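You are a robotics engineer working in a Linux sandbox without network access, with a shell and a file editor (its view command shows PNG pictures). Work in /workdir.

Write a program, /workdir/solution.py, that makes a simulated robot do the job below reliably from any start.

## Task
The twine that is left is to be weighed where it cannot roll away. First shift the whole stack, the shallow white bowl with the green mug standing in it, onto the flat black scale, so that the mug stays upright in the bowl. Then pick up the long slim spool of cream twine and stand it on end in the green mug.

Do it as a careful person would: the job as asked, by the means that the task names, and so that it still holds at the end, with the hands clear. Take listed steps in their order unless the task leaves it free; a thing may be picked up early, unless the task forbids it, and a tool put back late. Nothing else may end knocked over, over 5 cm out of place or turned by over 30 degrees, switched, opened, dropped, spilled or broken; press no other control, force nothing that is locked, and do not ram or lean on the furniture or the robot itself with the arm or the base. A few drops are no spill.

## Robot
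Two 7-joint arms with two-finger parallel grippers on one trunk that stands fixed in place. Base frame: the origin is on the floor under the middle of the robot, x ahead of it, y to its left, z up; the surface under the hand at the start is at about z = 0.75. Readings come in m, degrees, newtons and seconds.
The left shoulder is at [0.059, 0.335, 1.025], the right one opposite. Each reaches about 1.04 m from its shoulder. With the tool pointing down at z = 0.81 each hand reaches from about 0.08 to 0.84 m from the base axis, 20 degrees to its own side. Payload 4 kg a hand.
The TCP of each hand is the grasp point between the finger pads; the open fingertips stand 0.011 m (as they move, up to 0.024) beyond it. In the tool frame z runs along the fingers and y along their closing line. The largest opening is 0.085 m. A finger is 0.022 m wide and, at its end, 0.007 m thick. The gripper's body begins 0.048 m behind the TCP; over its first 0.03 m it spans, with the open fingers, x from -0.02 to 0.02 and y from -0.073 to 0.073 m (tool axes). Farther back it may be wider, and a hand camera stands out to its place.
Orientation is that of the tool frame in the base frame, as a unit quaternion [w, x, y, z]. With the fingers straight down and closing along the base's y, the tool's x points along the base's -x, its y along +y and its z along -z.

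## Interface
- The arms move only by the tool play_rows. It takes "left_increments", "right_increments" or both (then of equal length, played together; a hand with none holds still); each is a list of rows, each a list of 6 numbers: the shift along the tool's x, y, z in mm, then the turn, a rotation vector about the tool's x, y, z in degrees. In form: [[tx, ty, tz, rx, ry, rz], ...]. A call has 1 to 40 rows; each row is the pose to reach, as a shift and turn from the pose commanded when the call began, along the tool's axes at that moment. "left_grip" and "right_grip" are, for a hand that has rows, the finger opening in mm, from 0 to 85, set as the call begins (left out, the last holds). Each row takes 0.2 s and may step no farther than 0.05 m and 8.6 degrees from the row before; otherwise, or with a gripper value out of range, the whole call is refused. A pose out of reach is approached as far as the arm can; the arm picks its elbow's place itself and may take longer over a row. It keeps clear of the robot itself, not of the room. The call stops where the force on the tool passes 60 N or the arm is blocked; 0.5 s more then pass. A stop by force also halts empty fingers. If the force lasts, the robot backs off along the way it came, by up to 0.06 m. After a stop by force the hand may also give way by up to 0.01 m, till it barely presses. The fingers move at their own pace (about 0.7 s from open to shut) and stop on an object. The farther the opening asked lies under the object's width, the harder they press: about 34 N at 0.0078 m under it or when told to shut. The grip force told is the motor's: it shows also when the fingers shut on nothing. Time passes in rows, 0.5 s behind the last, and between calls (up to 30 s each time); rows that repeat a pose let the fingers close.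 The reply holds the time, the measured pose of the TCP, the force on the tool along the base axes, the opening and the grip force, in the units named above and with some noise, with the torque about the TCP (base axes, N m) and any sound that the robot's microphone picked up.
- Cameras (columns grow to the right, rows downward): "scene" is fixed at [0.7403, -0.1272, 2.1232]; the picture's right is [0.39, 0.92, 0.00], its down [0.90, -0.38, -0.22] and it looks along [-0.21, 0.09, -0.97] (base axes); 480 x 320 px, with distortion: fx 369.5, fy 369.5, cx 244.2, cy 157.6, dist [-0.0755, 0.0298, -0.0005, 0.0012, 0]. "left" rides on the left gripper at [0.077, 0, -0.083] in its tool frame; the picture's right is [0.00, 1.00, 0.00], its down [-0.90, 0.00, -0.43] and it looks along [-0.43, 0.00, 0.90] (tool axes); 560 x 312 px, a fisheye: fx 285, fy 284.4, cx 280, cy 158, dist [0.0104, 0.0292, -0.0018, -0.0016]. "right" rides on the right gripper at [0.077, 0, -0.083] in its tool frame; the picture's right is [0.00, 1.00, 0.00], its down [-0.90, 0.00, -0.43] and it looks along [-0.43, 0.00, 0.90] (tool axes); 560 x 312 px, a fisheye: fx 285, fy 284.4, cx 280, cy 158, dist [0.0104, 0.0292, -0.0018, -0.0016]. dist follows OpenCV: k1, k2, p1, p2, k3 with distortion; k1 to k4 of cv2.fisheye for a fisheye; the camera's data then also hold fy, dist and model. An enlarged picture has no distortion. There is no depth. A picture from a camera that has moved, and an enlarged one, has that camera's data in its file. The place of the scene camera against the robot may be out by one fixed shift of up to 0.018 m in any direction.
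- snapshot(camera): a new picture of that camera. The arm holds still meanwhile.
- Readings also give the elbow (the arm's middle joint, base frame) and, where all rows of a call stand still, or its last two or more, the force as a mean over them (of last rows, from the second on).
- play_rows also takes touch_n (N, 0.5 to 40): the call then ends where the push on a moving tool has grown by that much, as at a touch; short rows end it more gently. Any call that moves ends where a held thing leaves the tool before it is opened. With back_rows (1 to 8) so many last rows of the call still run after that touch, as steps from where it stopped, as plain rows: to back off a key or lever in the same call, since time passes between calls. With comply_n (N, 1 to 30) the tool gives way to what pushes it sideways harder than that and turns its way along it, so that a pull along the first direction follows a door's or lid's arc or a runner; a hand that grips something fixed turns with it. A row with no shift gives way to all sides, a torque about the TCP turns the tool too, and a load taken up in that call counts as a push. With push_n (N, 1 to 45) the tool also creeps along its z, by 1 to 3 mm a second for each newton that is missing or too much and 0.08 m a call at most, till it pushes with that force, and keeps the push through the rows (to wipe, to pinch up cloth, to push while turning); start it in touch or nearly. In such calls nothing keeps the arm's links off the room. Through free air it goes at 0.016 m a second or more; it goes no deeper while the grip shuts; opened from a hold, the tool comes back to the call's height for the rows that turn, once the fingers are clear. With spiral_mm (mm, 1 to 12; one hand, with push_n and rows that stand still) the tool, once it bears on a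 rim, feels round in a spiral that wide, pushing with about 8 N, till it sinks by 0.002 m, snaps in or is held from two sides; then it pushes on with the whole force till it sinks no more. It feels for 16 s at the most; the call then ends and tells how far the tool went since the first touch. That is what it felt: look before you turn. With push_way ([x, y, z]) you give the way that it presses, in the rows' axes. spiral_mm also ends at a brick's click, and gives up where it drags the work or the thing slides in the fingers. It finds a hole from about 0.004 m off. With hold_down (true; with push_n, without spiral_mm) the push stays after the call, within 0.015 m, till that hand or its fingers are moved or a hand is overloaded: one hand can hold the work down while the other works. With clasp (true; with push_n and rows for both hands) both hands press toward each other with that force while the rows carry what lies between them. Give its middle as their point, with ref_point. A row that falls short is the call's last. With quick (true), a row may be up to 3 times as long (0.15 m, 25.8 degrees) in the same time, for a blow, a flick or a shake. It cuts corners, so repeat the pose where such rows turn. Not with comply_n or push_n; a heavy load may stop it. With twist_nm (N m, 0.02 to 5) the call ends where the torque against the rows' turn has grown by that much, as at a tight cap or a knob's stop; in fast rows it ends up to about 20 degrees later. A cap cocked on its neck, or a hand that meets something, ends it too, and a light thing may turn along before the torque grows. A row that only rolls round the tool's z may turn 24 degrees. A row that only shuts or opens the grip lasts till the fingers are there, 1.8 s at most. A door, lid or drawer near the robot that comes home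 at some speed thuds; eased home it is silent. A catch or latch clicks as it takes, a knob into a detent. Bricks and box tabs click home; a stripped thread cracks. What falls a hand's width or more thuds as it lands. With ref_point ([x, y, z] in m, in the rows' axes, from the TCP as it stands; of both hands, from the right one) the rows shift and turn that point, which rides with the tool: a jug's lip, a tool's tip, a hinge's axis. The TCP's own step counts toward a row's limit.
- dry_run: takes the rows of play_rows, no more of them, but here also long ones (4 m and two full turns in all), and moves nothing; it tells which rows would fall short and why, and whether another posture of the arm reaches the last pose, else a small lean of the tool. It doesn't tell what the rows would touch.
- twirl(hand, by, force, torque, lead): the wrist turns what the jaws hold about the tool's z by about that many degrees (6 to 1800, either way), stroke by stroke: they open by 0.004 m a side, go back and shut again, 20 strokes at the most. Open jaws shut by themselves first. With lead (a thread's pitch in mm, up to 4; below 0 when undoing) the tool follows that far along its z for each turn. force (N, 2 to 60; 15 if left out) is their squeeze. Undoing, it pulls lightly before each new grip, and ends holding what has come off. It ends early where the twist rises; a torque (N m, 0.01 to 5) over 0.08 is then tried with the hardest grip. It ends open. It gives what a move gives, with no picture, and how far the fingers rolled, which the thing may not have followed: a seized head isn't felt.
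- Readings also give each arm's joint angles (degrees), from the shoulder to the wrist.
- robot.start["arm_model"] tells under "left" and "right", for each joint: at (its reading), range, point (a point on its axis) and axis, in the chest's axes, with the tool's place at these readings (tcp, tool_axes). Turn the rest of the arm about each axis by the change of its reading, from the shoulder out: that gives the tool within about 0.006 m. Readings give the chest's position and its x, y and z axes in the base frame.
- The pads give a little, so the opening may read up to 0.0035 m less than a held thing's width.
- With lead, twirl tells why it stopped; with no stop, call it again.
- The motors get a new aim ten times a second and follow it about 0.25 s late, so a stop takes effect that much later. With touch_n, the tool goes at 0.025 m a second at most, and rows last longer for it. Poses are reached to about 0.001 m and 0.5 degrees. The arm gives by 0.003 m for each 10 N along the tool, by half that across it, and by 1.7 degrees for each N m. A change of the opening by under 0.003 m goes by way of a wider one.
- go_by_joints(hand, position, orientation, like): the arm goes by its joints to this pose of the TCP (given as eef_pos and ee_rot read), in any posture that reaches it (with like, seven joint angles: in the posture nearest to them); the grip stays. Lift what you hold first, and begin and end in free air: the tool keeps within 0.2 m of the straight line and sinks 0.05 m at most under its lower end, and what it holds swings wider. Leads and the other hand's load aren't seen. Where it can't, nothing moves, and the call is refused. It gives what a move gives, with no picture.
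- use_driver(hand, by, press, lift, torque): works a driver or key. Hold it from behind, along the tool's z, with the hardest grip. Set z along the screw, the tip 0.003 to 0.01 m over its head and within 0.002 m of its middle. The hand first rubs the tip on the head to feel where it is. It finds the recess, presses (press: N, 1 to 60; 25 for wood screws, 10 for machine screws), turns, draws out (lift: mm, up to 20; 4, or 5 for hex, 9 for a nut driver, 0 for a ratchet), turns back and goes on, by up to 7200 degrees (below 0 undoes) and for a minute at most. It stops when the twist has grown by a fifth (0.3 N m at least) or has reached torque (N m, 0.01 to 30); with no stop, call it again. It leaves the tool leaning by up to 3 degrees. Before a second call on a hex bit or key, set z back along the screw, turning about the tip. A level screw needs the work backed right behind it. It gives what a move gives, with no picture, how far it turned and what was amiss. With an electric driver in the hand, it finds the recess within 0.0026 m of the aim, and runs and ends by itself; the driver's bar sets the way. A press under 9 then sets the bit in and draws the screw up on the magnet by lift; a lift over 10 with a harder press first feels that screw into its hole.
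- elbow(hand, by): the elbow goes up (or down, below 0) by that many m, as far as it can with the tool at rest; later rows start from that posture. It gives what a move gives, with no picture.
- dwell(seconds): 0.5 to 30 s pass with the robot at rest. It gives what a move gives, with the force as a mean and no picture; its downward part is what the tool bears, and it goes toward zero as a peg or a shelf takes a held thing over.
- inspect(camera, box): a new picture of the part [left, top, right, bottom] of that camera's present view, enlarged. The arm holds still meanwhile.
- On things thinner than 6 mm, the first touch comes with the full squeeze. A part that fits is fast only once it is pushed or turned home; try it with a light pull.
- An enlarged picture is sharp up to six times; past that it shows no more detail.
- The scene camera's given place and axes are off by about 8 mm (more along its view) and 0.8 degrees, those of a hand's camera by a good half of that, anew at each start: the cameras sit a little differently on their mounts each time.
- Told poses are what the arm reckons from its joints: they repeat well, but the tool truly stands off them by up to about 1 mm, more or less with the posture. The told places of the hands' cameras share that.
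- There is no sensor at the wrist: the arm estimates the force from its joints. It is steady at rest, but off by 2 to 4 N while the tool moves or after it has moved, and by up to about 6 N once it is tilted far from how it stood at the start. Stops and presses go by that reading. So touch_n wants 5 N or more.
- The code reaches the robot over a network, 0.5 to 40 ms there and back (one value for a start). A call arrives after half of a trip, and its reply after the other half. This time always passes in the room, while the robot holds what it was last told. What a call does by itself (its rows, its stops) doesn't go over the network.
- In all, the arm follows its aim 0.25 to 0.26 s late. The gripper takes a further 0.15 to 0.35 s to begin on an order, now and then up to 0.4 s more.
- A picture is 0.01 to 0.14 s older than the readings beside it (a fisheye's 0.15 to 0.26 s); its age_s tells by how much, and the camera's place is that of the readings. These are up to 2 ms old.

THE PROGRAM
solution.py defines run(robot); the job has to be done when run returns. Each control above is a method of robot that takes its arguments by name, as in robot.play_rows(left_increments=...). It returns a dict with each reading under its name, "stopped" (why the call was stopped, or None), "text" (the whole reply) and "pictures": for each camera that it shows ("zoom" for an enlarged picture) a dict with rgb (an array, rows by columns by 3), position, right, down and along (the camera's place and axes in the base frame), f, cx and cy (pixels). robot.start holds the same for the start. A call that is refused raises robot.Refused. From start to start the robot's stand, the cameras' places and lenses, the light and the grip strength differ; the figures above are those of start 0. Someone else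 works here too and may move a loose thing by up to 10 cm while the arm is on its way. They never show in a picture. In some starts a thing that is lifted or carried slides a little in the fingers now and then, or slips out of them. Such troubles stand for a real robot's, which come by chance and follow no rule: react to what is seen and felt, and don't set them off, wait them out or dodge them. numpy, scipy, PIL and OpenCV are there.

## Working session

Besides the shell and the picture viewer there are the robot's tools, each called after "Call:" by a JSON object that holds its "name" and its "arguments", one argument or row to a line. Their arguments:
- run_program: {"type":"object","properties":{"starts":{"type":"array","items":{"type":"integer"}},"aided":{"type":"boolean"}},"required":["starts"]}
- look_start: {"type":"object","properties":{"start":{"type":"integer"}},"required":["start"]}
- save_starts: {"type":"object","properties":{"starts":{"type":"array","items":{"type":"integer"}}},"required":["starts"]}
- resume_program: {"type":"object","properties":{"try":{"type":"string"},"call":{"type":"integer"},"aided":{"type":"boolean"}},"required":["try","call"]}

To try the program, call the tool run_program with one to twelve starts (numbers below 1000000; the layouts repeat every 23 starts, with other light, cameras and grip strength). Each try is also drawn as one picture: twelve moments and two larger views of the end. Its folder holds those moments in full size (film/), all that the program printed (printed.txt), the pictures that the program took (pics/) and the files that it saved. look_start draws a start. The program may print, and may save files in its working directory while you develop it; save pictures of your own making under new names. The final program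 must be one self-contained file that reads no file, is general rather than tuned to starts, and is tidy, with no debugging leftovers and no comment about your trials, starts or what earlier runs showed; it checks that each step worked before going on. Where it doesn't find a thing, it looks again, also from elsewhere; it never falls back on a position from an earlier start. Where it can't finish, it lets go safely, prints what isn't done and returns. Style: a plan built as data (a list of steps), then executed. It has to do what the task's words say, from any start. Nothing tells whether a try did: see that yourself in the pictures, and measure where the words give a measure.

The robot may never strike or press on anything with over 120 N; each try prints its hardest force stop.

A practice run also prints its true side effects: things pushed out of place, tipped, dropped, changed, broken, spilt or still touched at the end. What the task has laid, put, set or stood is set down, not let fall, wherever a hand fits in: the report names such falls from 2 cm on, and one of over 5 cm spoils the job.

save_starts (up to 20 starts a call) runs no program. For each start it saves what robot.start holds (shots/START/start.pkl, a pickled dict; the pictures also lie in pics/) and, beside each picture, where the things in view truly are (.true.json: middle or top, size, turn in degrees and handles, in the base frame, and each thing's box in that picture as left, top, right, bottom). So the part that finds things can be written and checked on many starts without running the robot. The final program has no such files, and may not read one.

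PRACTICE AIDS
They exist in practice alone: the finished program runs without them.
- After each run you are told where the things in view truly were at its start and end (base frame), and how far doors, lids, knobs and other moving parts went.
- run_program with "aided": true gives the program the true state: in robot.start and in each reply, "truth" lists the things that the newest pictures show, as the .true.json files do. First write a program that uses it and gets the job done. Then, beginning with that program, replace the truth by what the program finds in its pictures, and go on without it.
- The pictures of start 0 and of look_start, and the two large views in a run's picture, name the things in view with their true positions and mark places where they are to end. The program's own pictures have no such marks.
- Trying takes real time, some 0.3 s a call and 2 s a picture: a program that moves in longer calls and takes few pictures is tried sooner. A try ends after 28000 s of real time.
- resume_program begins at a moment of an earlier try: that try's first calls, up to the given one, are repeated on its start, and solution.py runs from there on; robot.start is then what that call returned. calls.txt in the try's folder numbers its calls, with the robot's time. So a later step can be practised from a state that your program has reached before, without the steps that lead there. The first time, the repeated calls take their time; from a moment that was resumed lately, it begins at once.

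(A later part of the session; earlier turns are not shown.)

Call:
{"name": "run_program", "arguments": {
  "starts": [3,5,7,8,9,11,14,15,16,17,18,19],
  "aided": true
}}

```text
start 3: the program ran to its end; ended at 204 s after 122 calls; force stops 0; side effects: none; picture: runs/011_start3/film.png
truly, at the start (base frame, m): bead dish middle [0.42, -0.1, 0.767], turned -90.0 degrees; cord scale pan top [0.418, 0.23, 0.768], turned -90.0 degrees; twine spool middle [0.836, 0.03, 0.77], turned 56.0 degrees; mug top [0.42, -0.1, 0.762], turned -90.0 degrees; mug middle [0.42, -0.118, 0.802], turned -90.0 degrees; cord scale middle [0.4, 0.23, 0.759], turned -90.0 degrees; cord scale tare button middle [0.314, 0.175, 0.769], slid to -0.0 (shut 0.0, open 0.002); green note middle [0.611, -0.021, 0.752], its own corners [[0.626, 0.011, 0.752], [0.579, -0.007, 0.752], [0.597, -0.054, 0.752], [0.644, -0.035, 0.752]], 100% lying open
truly, at the end (base frame, m): bead dish middle [0.419, 0.229, 0.785], turned -95.0 degrees; cord scale pan top [0.418, 0.23, 0.768], turned -90.0 degrees; twine spool middle [0.421, 0.227, 0.856], turned 37.0 degrees; mug top [0.419, 0.229, 0.78], turned -95.0 degrees; plaited cord middle [0.43, 0.239, 0.84]; masking tape middle [0.61, 0.49, 0.762], turned -90.0 degrees; mug middle [0.417, 0.211, 0.82], turned -95.0 degrees; dial middle [0.62, 0.65, 0.798], turned to 0.0 degrees (shut 0.0, open 355.0); kitchen timer middle [0.62, 0.65, 0.767], turned -90.0 degrees; tape measure middle [0.72, 0.41, 0.783], turned -60.0 degrees; cord scale middle [0.4, 0.23, 0.759], turned -90.0 degrees
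truly, parts that move: cord scale tare button slides from 0 (shut) to 2 (open) mm: -0 at the start, -0 to -0 on the way, -0 at the end; dial turns from 0 (shut) to 355 (open) degrees: 0 at the start, 0 to 0 on the way, 0 at the end; phone side button slides from 0 (shut) to 1 (open) mm: -0 at the start, -0 to -0 on the way, -0 at the end; row counter reset key slides from 0 (shut) to 2 (open) mm: -0 at the start, -0 to -0 on the way, -0 at the end
Done: the stack is on the scale and the spool stands in the mug.

start 5: the program ran to its end; ended at 204 s after 122 calls; force stops 0; side effects: none; picture: runs/011_start5/film.png
truly, at the start (base frame, m): bead dish middle [0.42, -0.15, 0.767], turned -90.0 degrees; cord scale pan top [0.418, 0.18, 0.768], turned -90.0 degrees; twine spool middle [0.836, -0.02, 0.77], turned 56.0 degrees; mug top [0.42, -0.15, 0.762], turned -90.0 degrees; mug middle [0.42, -0.168, 0.802], turned -90.0 degrees; green note middle [0.611, -0.071, 0.752], its own corners [[0.626, -0.039, 0.752], [0.579, -0.057, 0.752], [0.597, -0.104, 0.752], [0.644, -0.086, 0.752]], 100% lying open; cord scale middle [0.4, 0.18, 0.759], turned -90.0 degrees; knot guide leaflet middle [0.622, -0.04, 0.751], its own corners [[0.654, 0.016, 0.751], [0.58, 0.009, 0.752], [0.591, -0.095, 0.751], [0.664, -0.088, 0.751]], 100% lying open; cord scale tare button middle [0.314, 0.125, 0.769], slid to -0.0 (shut 0.0, open 0.002); lesson leaflet middle [0.634, -0.032, 0.752], its own corners [[0.662, 0.025, 0.752], [0.589, 0.014, 0.752], [0.606, -0.09, 0.752], [0.679, -0.078, 0.752]], 100% lying open; hanger cord middle [0.75, -0.121, 0.764]; striped table runner middle [0.845, -0.26, 0.751], its own corners [[0.549, 0.24, 0.752], [0.549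, -0.761, 0.751], [1.068, -0.759, 0.751], [1.088, 0.238, 0.751]], 100% lying open; hanger cord middle [0.809, -0.136, 0.766]; fringed wall hanging middle [0.8, -0.098, 0.76], turned -90.0 degrees; tassel middle [0.793, -0.073, 0.764], turned -90.0 degrees
truly, at the end (base frame, m): bead dish middle [0.415, 0.179, 0.785], turned -93.0 degrees; cord scale pan top [0.418, 0.18, 0.768], turned -90.0 degrees; twine spool middle [0.42, 0.176, 0.856], turned 37.0 degrees; mug top [0.417, 0.179, 0.78], turned -91.0 degrees; dial middle [0.62, 0.6, 0.798], turned to 0.0 degrees (shut 0.0, open 355.0); masking tape middle [0.61, 0.44, 0.762], turned -90.0 degrees; kitchen timer middle [0.62, 0.6, 0.767], turned -90.0 degrees; plaited cord middle [0.442, 0.181, 0.829]; mug middle [0.416, 0.161, 0.82], turned -91.0 degrees; tape measure middle [0.72, 0.36, 0.783], turned -60.0 degrees
truly, parts that move: cord scale tare button slides from 0 (shut) to 2 (open) mm: -0 at the start, -0 to -0 on the way, -0 at the end; dial turns from 0 (shut) to 355 (open) degrees: 0 at the start, 0 to 0 on the way, 0 at the end; phone side button slides from 0 (shut) to 1 (open) mm: -0 at the start, -0 to -0 on the way, -0 at the end; row counter reset key slides from 0 (shut) to 2 (open) mm: -0 at the start, -0 to -0 on the way, -0 at the end
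Done: the stack is on the scale and the spool stands in the mug.

start 7: the program ran to its end; ended at 202 s after 121 calls; force stops 0; side effects: none; picture: runs/011_start7/film.png
truly, at the start (base frame, m): bead dish middle [0.42, -0.2, 0.767], turned -90.0 degrees; cord scale pan top [0.418, 0.13, 0.768], turned -90.0 degrees; twine spool middle [0.836, -0.07, 0.77], turned 56.0 degrees; mug top [0.42, -0.2, 0.762], turned -90.0 degrees; mug middle [0.42, -0.218, 0.802], turned -90.0 degrees; cord scale middle [0.4, 0.13, 0.759], turned -90.0 degrees; cord scale tare button middle [0.314, 0.075, 0.769], slid to -0.0 (shut 0.0, open 0.002); green note middle [0.611, -0.121, 0.752], its own corners [[0.626, -0.089, 0.752], [0.579, -0.107, 0.752], [0.597, -0.154, 0.752], [0.644, -0.136, 0.752]], 100% lying open; knot guide leaflet middle [0.622, -0.09, 0.751], its own corners [[0.654, -0.034, 0.751], [0.58, -0.041, 0.752], [0.591, -0.145, 0.751], [0.664, -0.138, 0.751]], 100% lying open; lesson leaflet middle [0.634, -0.082, 0.752], its own corners [[0.662, -0.025, 0.752], [0.589, -0.036, 0.752], [0.606, -0.14, 0.752], [0.679, -0.128, 0.752]], 100% lying open; mobile phone middle [0.715, -0.009, 0.756], turned -96.0 degrees; hanger cord middle [0.75, -0.171, 0.764]
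truly, at the end (base frame, m): bead dish middle [0.419, 0.128, 0.785], turned -92.0 degrees; cord scale pan top [0.418, 0.13, 0.768], turned -90.0 degrees; twine spool middle [0.419, 0.124, 0.856], turned 35.0 degrees; mug top [0.417, 0.128, 0.78], turned -91.0 degrees; dial middle [0.62, 0.55, 0.798], turned to 0.0 degrees (shut 0.0, open 355.0); kitchen timer middle [0.62, 0.55, 0.767], turned -90.0 degrees; masking tape middle [0.61, 0.39, 0.762], turned -90.0 degrees
truly, parts that move: cord scale tare button slides from 0 (shut) to 2 (open) mm: -0 at the start, -0 to -0 on the way, -0 at the end; dial turns from 0 (shut) to 355 (open) degrees: 0 at the start, 0 to 0 on the way, 0 at the end; phone side button slides from 0 (shut) to 1 (open) mm: -0 at the start, -0 to -0 on the way, -0 at the end; row counter reset key slides from 0 (shut) to 2 (open) mm: -0 at the start, -0 to -0 on the way, -0 at the end
Done: the stack is on the scale and the spool stands in the mug.

start 8: the program ran to its end; ended at 201 s after 125 calls; force stops 0; side effects: none; picture: runs/011_start8/film.png
truly, at the start (base frame, m): bead dish middle [0.42, -0.15, 0.767], turned -90.0 degrees; cord scale pan top [0.418, 0.18, 0.768], turned -90.0 degrees; twine spool middle [0.836, -0.02, 0.77], turned 56.0 degrees; mug top [0.42, -0.15, 0.762], turned -90.0 degrees; mug middle [0.42, -0.168, 0.802], turned -90.0 degrees; cord scale middle [0.4, 0.18, 0.759], turned -90.0 degrees; cord scale tare button middle [0.314, 0.125, 0.769], slid to -0.0 (shut 0.0, open 0.002); green note middle [0.611, -0.071, 0.752], its own corners [[0.626, -0.039, 0.752], [0.579, -0.057, 0.752], [0.597, -0.104, 0.752], [0.644, -0.086, 0.752]], 100% lying open; knot guide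 leaflet middle [0.622, -0.04, 0.751], its own corners [[0.654, 0.016, 0.751], [0.58, 0.009, 0.752], [0.591, -0.095, 0.751], [0.664, -0.088, 0.751]], 100% lying open; lesson leaflet middle [0.634, -0.032, 0.752], its own corners [[0.662, 0.025, 0.752], [0.589, 0.014, 0.752], [0.606, -0.09, 0.752], [0.679, -0.078, 0.752]], 100% lying open; hanger cord middle [0.75, -0.121, 0.764]
truly, at the end (base frame, m): bead dish middle [0.419, 0.18, 0.785], turned -90.0 degrees; cord scale pan top [0.418, 0.18, 0.768], turned -90.0 degrees; twine spool middle [0.421, 0.177, 0.856], turned 30.0 degrees; mug top [0.419, 0.179, 0.78], turned -90.0 degrees; dial middle [0.62, 0.6, 0.798], turned to 0.0 degrees (shut 0.0, open 355.0); masking tape middle [0.61, 0.44, 0.762], turned -90.0 degrees; kitchen timer middle [0.62, 0.6, 0.767], turned -90.0 degrees; plaited cord middle [0.445, 0.175, 0.83]; mug middle [0.419, 0.162, 0.82], turned -90.0 degrees; tape measure middle [0.72, 0.36, 0.783], turned -60.0 degrees
truly, parts that move: cord scale tare button slides from 0 (shut) to 2 (open) mm: -0 at the start, -0 to -0 on the way, -0 at the end; dial turns from 0 (shut) to 355 (open) degrees: 0 at the start, 0 to 0 on the way, 0 at the end; phone side button slides from 0 (shut) to 1 (open) mm: -0 at the start, -0 to -0 on the way, -0 at the end; row counter reset key slides from 0 (shut) to 2 (open) mm: -0 at the start, -0 to -0 on the way, -0 at the end
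Done: the stack is on the scale and the spool stands in the mug.

start 9: the program ran to its end; ended at 197 s after 128 calls; force stops 0; side effects: none; picture: runs/011_start9/film.png
truly, at the start (base frame, m): bead dish middle [0.42, -0.1, 0.767], turned -90.0 degrees; cord scale pan top [0.418, 0.23, 0.768], turned -90.0 degrees; twine spool middle [0.836, 0.03, 0.77], turned 56.0 degrees; mug top [0.42, -0.1, 0.762], turned -90.0 degrees; mug middle [0.42, -0.118, 0.802], turned -90.0 degrees; cord scale middle [0.4, 0.23, 0.759], turned -90.0 degrees; cord scale tare button middle [0.314, 0.175, 0.769], slid to -0.0 (shut 0.0, open 0.002); knot guide leaflet middle [0.622, 0.01, 0.751], its own corners [[0.654, 0.066, 0.751], [0.58, 0.059, 0.752], [0.591, -0.045, 0.751], [0.664, -0.038, 0.751]], 100% lying open; lesson leaflet middle [0.634, 0.018, 0.752], its own corners [[0.662, 0.075, 0.752], [0.589, 0.064, 0.752], [0.606, -0.04, 0.752], [0.679, -0.028, 0.752]], 100% lying open; mobile phone middle [0.715, 0.091, 0.756], turned -96.0 degrees; green note middle [0.611, -0.021, 0.752], its own corners [[0.626, 0.011, 0.752], [0.579, -0.007, 0.752], [0.597, -0.054, 0.752], [0.644, -0.036, 0.752]], 100% lying open; tape measure middle [0.72, 0.41, 0.783], turned -60.0 degrees; masking tape middle [0.61, 0.49, 0.762], turned -90.0 degrees; hanger cord middle [0.75, -0.071, 0.764]; plaited cord middle [0.805, -0.002, 0.769]; tassel middle [0.793, -0.023, 0.764], turned -90.0 degrees
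truly, at the end (base frame, m): bead dish middle [0.423, 0.231, 0.785], turned -91.0 degrees; cord scale pan top [0.418, 0.23, 0.768], turned -90.0 degrees; twine spool middle [0.429, 0.232, 0.856], turned 44.0 degrees; mug top [0.423, 0.231, 0.78], turned -91.0 degrees; plaited cord middle [0.451, 0.234, 0.829]; masking tape middle [0.61, 0.49, 0.762], turned -90.0 degrees; mug middle [0.422, 0.213, 0.82], turned -91.0 degrees; dial middle [0.62, 0.65, 0.798], turned to 0.0 degrees (shut 0.0, open 355.0); kitchen timer middle [0.62, 0.65, 0.767], turned -90.0 degrees; tape measure middle [0.72, 0.41, 0.783], turned -60.0 degrees; cord scale middle [0.4, 0.23, 0.759], turned -90.0 degrees
truly, parts that move: cord scale tare button slides from 0 (shut) to 2 (open) mm: -0 at the start, -0 to -0 on the way, -0 at the end; dial turns from 0 (shut) to 355 (open) degrees: 0 at the start, 0 to 0 on the way, 0 at the end; phone side button slides from 0 (shut) to 1 (open) mm: -0 at the start, -0 to -0 on the way, -0 at the end; row counter reset key slides from 0 (shut) to 2 (open) mm: -0 at the start, -0 to -0 on the way, -0 at the end
Done: the stack is on the scale and the spool stands in the mug.

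start 11: the program ran to its end; ended at 249 s after 148 calls; force stops 0; side effects: none; picture: runs/011_start11/film.png
truly, at the start (base frame, m): bead dish middle [0.42, -0.15, 0.767], turned -90.0 degrees; cord scale pan top [0.418, 0.18, 0.768], turned -90.0 degrees; twine spool middle [0.836, -0.02, 0.77], turned 56.0 degrees; mug top [0.42, -0.15, 0.762], turned -90.0 degrees; cord scale middle [0.4, 0.18, 0.759], turned -90.0 degrees; cord scale tare button middle [0.314, 0.125, 0.769], slid to -0.0 (shut 0.0, open 0.002); mug middle [0.42, -0.168, 0.802], turned -90.0 degrees; knot guide leaflet middle [0.622, -0.039, 0.751], its own corners [[0.654, 0.016, 0.751], [0.58, 0.009, 0.752], [0.591, -0.095, 0.751], [0.664, -0.088, 0.751]], 100% lying open; lesson leaflet middle [0.634, -0.032, 0.752], its own corners [[0.662, 0.025, 0.752], [0.589, 0.014, 0.752], [0.606, -0.09, 0.752], [0.679, -0.078, 0.752]], 100% lying open; green note middle [0.611, -0.071, 0.752], its own corners [[0.626, -0.039, 0.752], [0.579, -0.057, 0.752], [0.597, -0.104, 0.752], [0.644, -0.085, 0.752]], 100% lying open; mobile phone middle [0.715, 0.041, 0.756], turned -96.0 degrees
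truly, at the end (base frame, m): bead dish middle [0.419, 0.18, 0.785], turned -92.0 degrees; cord scale pan top [0.418, 0.18, 0.768], turned -90.0 degrees; twine spool middle [0.423, 0.177, 0.856], turned 34.0 degrees; mug top [0.42, 0.18, 0.78], turned -91.0 degrees; dial middle [0.62, 0.6, 0.798], turned to 0.0 degrees (shut 0.0, open 355.0); masking tape middle [0.61, 0.44, 0.762], turned -90.0 degrees; plaited cord middle [0.431, 0.192, 0.84]; kitchen timer middle [0.62, 0.6, 0.767], turned -90.0 degrees; mug middle [0.419, 0.162, 0.82], turned -91.0 degrees; tape measure middle [0.72, 0.36, 0.783], turned -60.0 degrees
truly, parts that move: cord scale tare button slides from 0 (shut) to 2 (open) mm: -0 at the start, -0 to -0 on the way, -0 at the end; dial turns from 0 (shut) to 355 (open) degrees: 0 at the start, 0 to 0 on the way, 0 at the end; phone side button slides from 0 (shut) to 1 (open) mm: -0 at the start, -0 to -0 on the way, -0 at the end; row counter reset key slides from 0 (shut) to 2 (open) mm: -0 at the start, -0 to -0 on the way, -0 at the end
Done: the stack is on the scale and the spool stands in the mug.

start 14: the program ran to its end; ended at 203 s after 120 calls; force stops 0; side effects: none; picture: runs/011_start14/film.png
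truly, at the start (base frame, m): bead dish middle [0.42, -0.15, 0.767], turned -90.0 degrees; cord scale pan top [0.418, 0.18, 0.768], turned -90.0 degrees; twine spool middle [0.836, -0.02, 0.77], turned 56.0 degrees; mug top [0.42, -0.15, 0.762], turned -90.0 degrees; cord scale middle [0.4, 0.18, 0.759], turned -90.0 degrees; mug middle [0.42, -0.168, 0.802], turned -90.0 degrees; cord scale tare button middle [0.314, 0.125, 0.769], slid to -0.0 (shut 0.0, open 0.002); tape measure middle [0.72, 0.36, 0.783], turned -60.0 degrees; masking tape middle [0.61, 0.44, 0.762], turned -90.0 degrees; mobile phone middle [0.715, 0.041, 0.756], turned -96.0 degrees; lesson leaflet middle [0.634, -0.032, 0.752], its own corners [[0.662, 0.025, 0.752], [0.589, 0.014, 0.752], [0.606, -0.09, 0.752], [0.679, -0.078, 0.752]], 100% lying open; knot guide leaflet middle [0.622, -0.04, 0.751], its own corners [[0.654, 0.016, 0.751], [0.58, 0.009, 0.752], [0.591, -0.095, 0.751], [0.664, -0.088, 0.751]], 100% lying open; green note middle [0.611, -0.071, 0.752], its own corners [[0.626, -0.039, 0.752], [0.579, -0.057, 0.752], [0.597, -0.104, 0.752], [0.644, -0.086, 0.752]], 100% lying open
truly, at the end (base frame, m): bead dish middle [0.422, 0.181, 0.785], turned -89.0 degrees; cord scale pan top [0.418, 0.18, 0.768], turned -90.0 degrees; twine spool middle [0.422, 0.175, 0.856], turned 36.0 degrees; mug top [0.422, 0.18, 0.78], turned -90.0 degrees; dial middle [0.62, 0.6, 0.798], turned to 0.0 degrees (shut 0.0, open 355.0); masking tape middle [0.61, 0.44, 0.762], turned -90.0 degrees; plaited cord middle [0.444, 0.156, 0.856]; kitchen timer middle [0.62, 0.6, 0.767], turned -90.0 degrees; mug middle [0.422, 0.162, 0.82], turned -90.0 degrees; tape measure middle [0.72, 0.36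, 0.783], turned -60.0 degrees
truly, parts that move: cord scale tare button slides from 0 (shut) to 2 (open) mm: -0 at the start, -0 to -0 on the way, -0 at the end; dial turns from 0 (shut) to 355 (open) degrees: 0 at the start, 0 to 0 on the way, 0 at the end; phone side button slides from 0 (shut) to 1 (open) mm: -0 at the start, -0 to -0 on the way, -0 at the end; row counter reset key slides from 0 (shut) to 2 (open) mm: -0 at the start, -0 to -0 on the way, -0 at the end
Done: the stack is on the scale and the spool stands in the mug.

start 15: the program ran to its end; ended at 197 s after 121 calls; force stops 0; side effects: none; picture: runs/011_start15/film.png
truly, at the start (base frame, m): bead dish middle [0.42, -0.2, 0.767], turned -90.0 degrees; cord scale pan top [0.418, 0.13, 0.768], turned -90.0 degrees; twine spool middle [0.836, -0.07, 0.77], turned 56.0 degrees; mug top [0.42, -0.2, 0.762], turned -90.0 degrees; mug middle [0.42, -0.218, 0.802], turned -90.0 degrees; cord scale middle [0.4, 0.13, 0.759], turned -90.0 degrees; cord scale tare button middle [0.314, 0.075, 0.769], slid to -0.0 (shut 0.0, open 0.002); green note middle [0.611, -0.121, 0.752], its own corners [[0.626, -0.089, 0.752], [0.579, -0.107, 0.752], [0.597, -0.154, 0.752], [0.644, -0.136, 0.752]], 100% lying open; knot guide leaflet middle [0.622, -0.09, 0.751], its own corners [[0.654, -0.034, 0.751], [0.58, -0.041, 0.752], [0.591, -0.145, 0.751], [0.664, -0.138, 0.751]], 100% lying open; lesson leaflet middle [0.634, -0.082, 0.752], its own corners [[0.662, -0.025, 0.752], [0.589, -0.036, 0.752], [0.606, -0.14, 0.752], [0.679, -0.128, 0.752]], 100% lying open; mobile phone middle [0.715, -0.009, 0.756], turned -96.0 degrees; masking tape middle [0.61, 0.39, 0.762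], turned -90.0 degrees; tape measure middle [0.72, 0.31, 0.783], turned -60.0 degrees; hanger cord middle [0.75, -0.171, 0.764]
truly, at the end (base frame, m): bead dish middle [0.42, 0.13, 0.785], turned -89.0 degrees; cord scale pan top [0.418, 0.13, 0.768], turned -90.0 degrees; twine spool middle [0.423, 0.127, 0.856], turned 30.0 degrees; mug top [0.42, 0.13, 0.78], turned -90.0 degrees; dial middle [0.62, 0.55, 0.798], turned to 0.0 degrees (shut 0.0, open 355.0); kitchen timer middle [0.62, 0.55, 0.767], turned -90.0 degrees; masking tape middle [0.61, 0.39, 0.762], turned -90.0 degrees
truly, parts that move: cord scale tare button slides from 0 (shut) to 2 (open) mm: -0 at the start, -0 to -0 on the way, -0 at the end; dial turns from 0 (shut) to 355 (open) degrees: 0 at the start, 0 to 0 on the way, 0 at the end; phone side button slides from 0 (shut) to 1 (open) mm: -0 at the start, -0 to -0 on the way, -0 at the end; row counter reset key slides from 0 (shut) to 2 (open) mm: -0 at the start, -0 to -0 on the way, -0 at the end
Done: the stack is on the scale and the spool stands in the mug.

start 16: the program ran to its end; ended at 210 s after 126 calls; force stops 0; side effects: none; picture: runs/011_start16/film.png
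truly, at the start (base frame, m): bead dish middle [0.42, -0.15, 0.767], turned -90.0 degrees; cord scale pan top [0.418, 0.18, 0.768], turned -90.0 degrees; twine spool middle [0.836, -0.02, 0.77], turned 56.0 degrees; mug top [0.42, -0.15, 0.762], turned -90.0 degrees; cord scale middle [0.4, 0.18, 0.759], turned -90.0 degrees; mug middle [0.42, -0.168, 0.802], turned -90.0 degrees; cord scale tare button middle [0.314, 0.125, 0.769], slid to -0.0 (shut 0.0, open 0.002); mobile phone middle [0.715, 0.041, 0.756], turned -96.0 degrees; lesson leaflet middle [0.634, -0.032, 0.752], its own corners [[0.662, 0.025, 0.752], [0.589, 0.014, 0.752], [0.606, -0.09, 0.752], [0.679, -0.078, 0.752]], 100% lying open; knot guide leaflet middle [0.622, -0.04, 0.751], its own corners [[0.654, 0.016, 0.751], [0.58, 0.009, 0.752], [0.591, -0.095, 0.751], [0.664, -0.088, 0.751]], 100% lying open; tape measure middle [0.72, 0.36, 0.783], turned -60.0 degrees; green note middle [0.611, -0.071, 0.752], its own corners [[0.626, -0.039, 0.752], [0.579, -0.057, 0.752], [0.597, -0.104, 0.752], [0.644, -0.086, 0.752]], 100% lying open; masking tape middle [0.61, 0.44, 0.762], turned -90.0 degrees
truly, at the end (base frame, m): bead dish middle [0.423, 0.179, 0.785], turned -90.0 degrees; cord scale pan top [0.418, 0.18, 0.768], turned -90.0 degrees; twine spool middle [0.425, 0.174, 0.856], turned 39.0 degrees; mug top [0.422, 0.179, 0.78], turned -90.0 degrees; dial middle [0.62, 0.6, 0.798], turned to 0.0 degrees (shut 0.0, open 355.0); masking tape middle [0.61, 0.44, 0.762], turned -90.0 degrees; plaited cord middle [0.433, 0.189, 0.839]; kitchen timer middle [0.62, 0.6, 0.767], turned -90.0 degrees; mug middle [0.422, 0.161, 0.82], turned -90.0 degrees; tape measure middle [0.72, 0.36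, 0.783], turned -60.0 degrees
truly, parts that move: cord scale tare button slides from 0 (shut) to 2 (open) mm: -0 at the start, -0 to -0 on the way, -0 at the end; dial turns from 0 (shut) to 355 (open) degrees: 0 at the start, 0 to 0 on the way, 0 at the end; phone side button slides from 0 (shut) to 1 (open) mm: -0 at the start, -0 to -0 on the way, -0 at the end; row counter reset key slides from 0 (shut) to 2 (open) mm: -0 at the start, -0 to -0 on the way, -0 at the end
Done: the stack is on the scale and the spool stands in the mug.

start 17: the program ran to its end; ended at 192 s after 113 calls; force stops 0; side effects: none; picture: runs/011_start17/film.png
truly, at the start (base frame, m): bead dish middle [0.42, -0.2, 0.767], turned -90.0 degrees; cord scale pan top [0.418, 0.13, 0.768], turned -90.0 degrees; twine spool middle [0.836, -0.07, 0.77], turned 56.0 degrees; mug top [0.42, -0.2, 0.762], turned -90.0 degrees; mug middle [0.42, -0.218, 0.802], turned -90.0 degrees; cord scale middle [0.4, 0.13, 0.759], turned -90.0 degrees; cord scale tare button middle [0.314, 0.075, 0.769], slid to -0.0 (shut 0.0, open 0.002); green note middle [0.611, -0.121, 0.752], its own corners [[0.626, -0.089, 0.752], [0.579, -0.107, 0.752], [0.597, -0.154, 0.752], [0.644, -0.136, 0.752]], 100% lying open; knot guide leaflet middle [0.622, -0.09, 0.751], its own corners [[0.654, -0.034, 0.751], [0.58, -0.041, 0.752], [0.591, -0.145, 0.751], [0.664, -0.138, 0.751]], 100% lying open; lesson leaflet middle [0.634, -0.082, 0.752], its own corners [[0.662, -0.025, 0.752], [0.589, -0.036, 0.752], [0.606, -0.14, 0.752], [0.679, -0.128, 0.752]], 100% lying open; hanger cord middle [0.75, -0.171, 0.764]; masking tape middle [0.61, 0.39, 0.762], turned -90.0 degrees
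truly, at the end (base frame, m): bead dish middle [0.416, 0.127, 0.785], turned -92.0 degrees; cord scale pan top [0.418, 0.13, 0.768], turned -90.0 degrees; twine spool middle [0.418, 0.122, 0.856], turned 37.0 degrees; mug top [0.416, 0.126, 0.78], turned -92.0 degrees; dial middle [0.62, 0.55, 0.798], turned to 0.0 degrees (shut 0.0, open 355.0); kitchen timer middle [0.62, 0.55, 0.767], turned -90.0 degrees; masking tape middle [0.61, 0.39, 0.762], turned -90.0 degrees
truly, parts that move: cord scale tare button slides from 0 (shut) to 2 (open) mm: -0 at the start, -0 to -0 on the way, -0 at the end; dial turns from 0 (shut) to 355 (open) degrees: 0 at the start, 0 to 0 on the way, 0 at the end; phone side button slides from 0 (shut) to 1 (open) mm: -0 at the start, -0 to -0 on the way, -0 at the end; row counter reset key slides from 0 (shut) to 2 (open) mm: -0 at the start, -0 to -0 on the way, -0 at the end
Done: the stack is on the scale and the spool stands in the mug.

start 18: the program ran to its end; ended at 214 s after 117 calls; force stops 0; side effects: none; picture: runs/011_start18/film.png
truly, at the start (base frame, m): bead dish middle [0.42, -0.15, 0.767], turned -90.0 degrees; cord scale pan top [0.418, 0.18, 0.768], turned -90.0 degrees; twine spool middle [0.836, -0.02, 0.77], turned 56.0 degrees; mug top [0.42, -0.15, 0.762], turned -90.0 degrees; mug middle [0.42, -0.168, 0.802], turned -90.0 degrees; cord scale middle [0.4, 0.18, 0.759], turned -90.0 degrees; cord scale tare button middle [0.314, 0.125, 0.769], slid to -0.0 (shut 0.0, open 0.002); green note middle [0.611, -0.071, 0.752], its own corners [[0.626, -0.039, 0.752], [0.579, -0.057, 0.752], [0.597, -0.104, 0.752], [0.644, -0.086, 0.752]], 100% lying open; knot guide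 leaflet middle [0.622, -0.04, 0.751], its own corners [[0.654, 0.016, 0.751], [0.58, 0.009, 0.752], [0.591, -0.095, 0.751], [0.664, -0.088, 0.751]], 100% lying open; lesson leaflet middle [0.634, -0.032, 0.752], its own corners [[0.662, 0.025, 0.752], [0.589, 0.014, 0.752], [0.606, -0.09, 0.752], [0.679, -0.078, 0.752]], 100% lying open
truly, at the end (base frame, m): bead dish middle [0.421, 0.18, 0.785], turned -90.0 degrees; cord scale pan top [0.418, 0.18, 0.768], turned -90.0 degrees; twine spool middle [0.421, 0.176, 0.856], turned 30.0 degrees; mug top [0.42, 0.179, 0.78], turned -90.0 degrees; dial middle [0.62, 0.6, 0.798], turned to 0.0 degrees (shut 0.0, open 355.0); masking tape middle [0.61, 0.44, 0.762], turned -90.0 degrees; kitchen timer middle [0.62, 0.6, 0.767], turned -90.0 degrees; plaited cord middle [0.445, 0.173, 0.83]; mug middle [0.42, 0.161, 0.82], turned -90.0 degrees; tape measure middle [0.72, 0.36, 0.783], turned -60.0 degrees
truly, parts that move: cord scale tare button slides from 0 (shut) to 2 (open) mm: -0 at the start, -0 to -0 on the way, -0 at the end; dial turns from 0 (shut) to 355 (open) degrees: 0 at the start, 0 to 0 on the way, 0 at the end; phone side button slides from 0 (shut) to 1 (open) mm: -0 at the start, -0 to -0 on the way, -0 at the end; row counter reset key slides from 0 (shut) to 2 (open) mm: -0 at the start, -0 to -0 on the way, -0 at the end
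Done: the stack is on the scale and the spool stands in the mug.

start 19: the program ran to its end; ended at 169 s after 76 calls; force stops 0; side effects: none; picture: runs/011_start19/film.png
truly, at the start (base frame, m): bead dish middle [0.42, -0.15, 0.767], turned -90.0 degrees; cord scale pan top [0.418, 0.18, 0.768], turned -90.0 degrees; twine spool middle [0.836, -0.02, 0.77], turned 56.0 degrees; mug top [0.42, -0.15, 0.762], turned -90.0 degrees; cord scale middle [0.4, 0.18, 0.759], turned -90.0 degrees; mug middle [0.42, -0.168, 0.802], turned -90.0 degrees; cord scale tare button middle [0.314, 0.125, 0.769], slid to -0.0 (shut 0.0, open 0.002); tape measure middle [0.72, 0.36, 0.783], turned -60.0 degrees; masking tape middle [0.61, 0.44, 0.762], turned -90.0 degrees; mobile phone middle [0.715, 0.041, 0.756], turned -96.0 degrees; lesson leaflet middle [0.634, -0.032, 0.752], its own corners [[0.662, 0.025, 0.752], [0.589, 0.014, 0.752], [0.606, -0.09, 0.752], [0.679, -0.078, 0.752]], 100% lying open; knot guide leaflet middle [0.622, -0.04, 0.751], its own corners [[0.654, 0.016, 0.751], [0.58, 0.009, 0.752], [0.591, -0.095, 0.751], [0.664, -0.088, 0.751]], 100% lying open; green note middle [0.611, -0.071, 0.752], its own corners [[0.626, -0.039, 0.752], [0.579, -0.057, 0.752], [0.597, -0.104, 0.752], [0.644, -0.086, 0.752]], 100% lying open
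truly, at the end (base frame, m): bead dish middle [0.42, -0.15, 0.767], turned -90.0 degrees; cord scale pan top [0.418, 0.18, 0.768], turned -90.0 degrees; twine spool middle [0.836, -0.02, 0.77], turned 56.0 degrees; mug top [0.42, -0.15, 0.762], turned -90.0 degrees; dial middle [0.62, 0.6, 0.798], turned to 0.0 degrees (shut 0.0, open 355.0); masking tape middle [0.61, 0.44, 0.762], turned -90.0 degrees; kitchen timer middle [0.62, 0.6, 0.767], turned -90.0 degrees; tape measure middle [0.72, 0.36, 0.783], turned -60.0 degrees
truly, parts that move: cord scale tare button slides from 0 (shut) to 2 (open) mm: -0 at the start, -0 to -0 on the way, -0 at the end; dial turns from 0 (shut) to 355 (open) degrees: 0 at the start, 0 to 0 on the way, 0 at the end
true the cameras: the stack is no longer where it was
true the cameras: the stack is no longer where it was
true the cameras: the stack is no longer where it was
true the cameras: the stack is no longer where it was
Not done: true the cameras; find the scale; take the bowl by its rim; lift the stack; carry it over the scale; set it down; check the stack on the scale; find the spool; take the spool; carry it to the mug; aim it at the mug; stand it in the mug; check the spool in the mug; set it straight if it leans; take the hands clear.
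```

```bash
cd /workdir; ls; ls dev runs 2>/dev/null | head -80; wc -l src/*.py
```

```text
dev
pics
runs
shots
solution.py
src
start0
dev:
build.sh
data.py
e1.py
e2.py
e3.py
e4.py
e5.py
explib.py
g.png
g2.png
grid.py
lg.py
m0.png
m1.png
m2.png
m3.png
mont.py
see.py
show.sh
sum.py
t1.py
t2.py
t3.py
t4.py
t5.py
tab.py
tl.py
v0.py
wrap.py

runs:
003_start0
004_start0
005_start0
006_start0
007_start1
008_start10
008_start11
008_start12
008_start13
008_start2
008_start3
008_start4
008_start5
008_start6
008_start7
008_start8
008_start9
009_start11
009_start3
009_start7
009_start8
010_start0
010_start1
010_start2
011_start11
011_start14
011_start15
011_start16
011_start17
011_start18
011_start19
011_start3
011_start5
011_start7
011_start8
011_start9
  145 src/a_head.py
  280 src/b_see.py
  173 src/c_rig.py
  463 src/d_job.py
 1061 total
```

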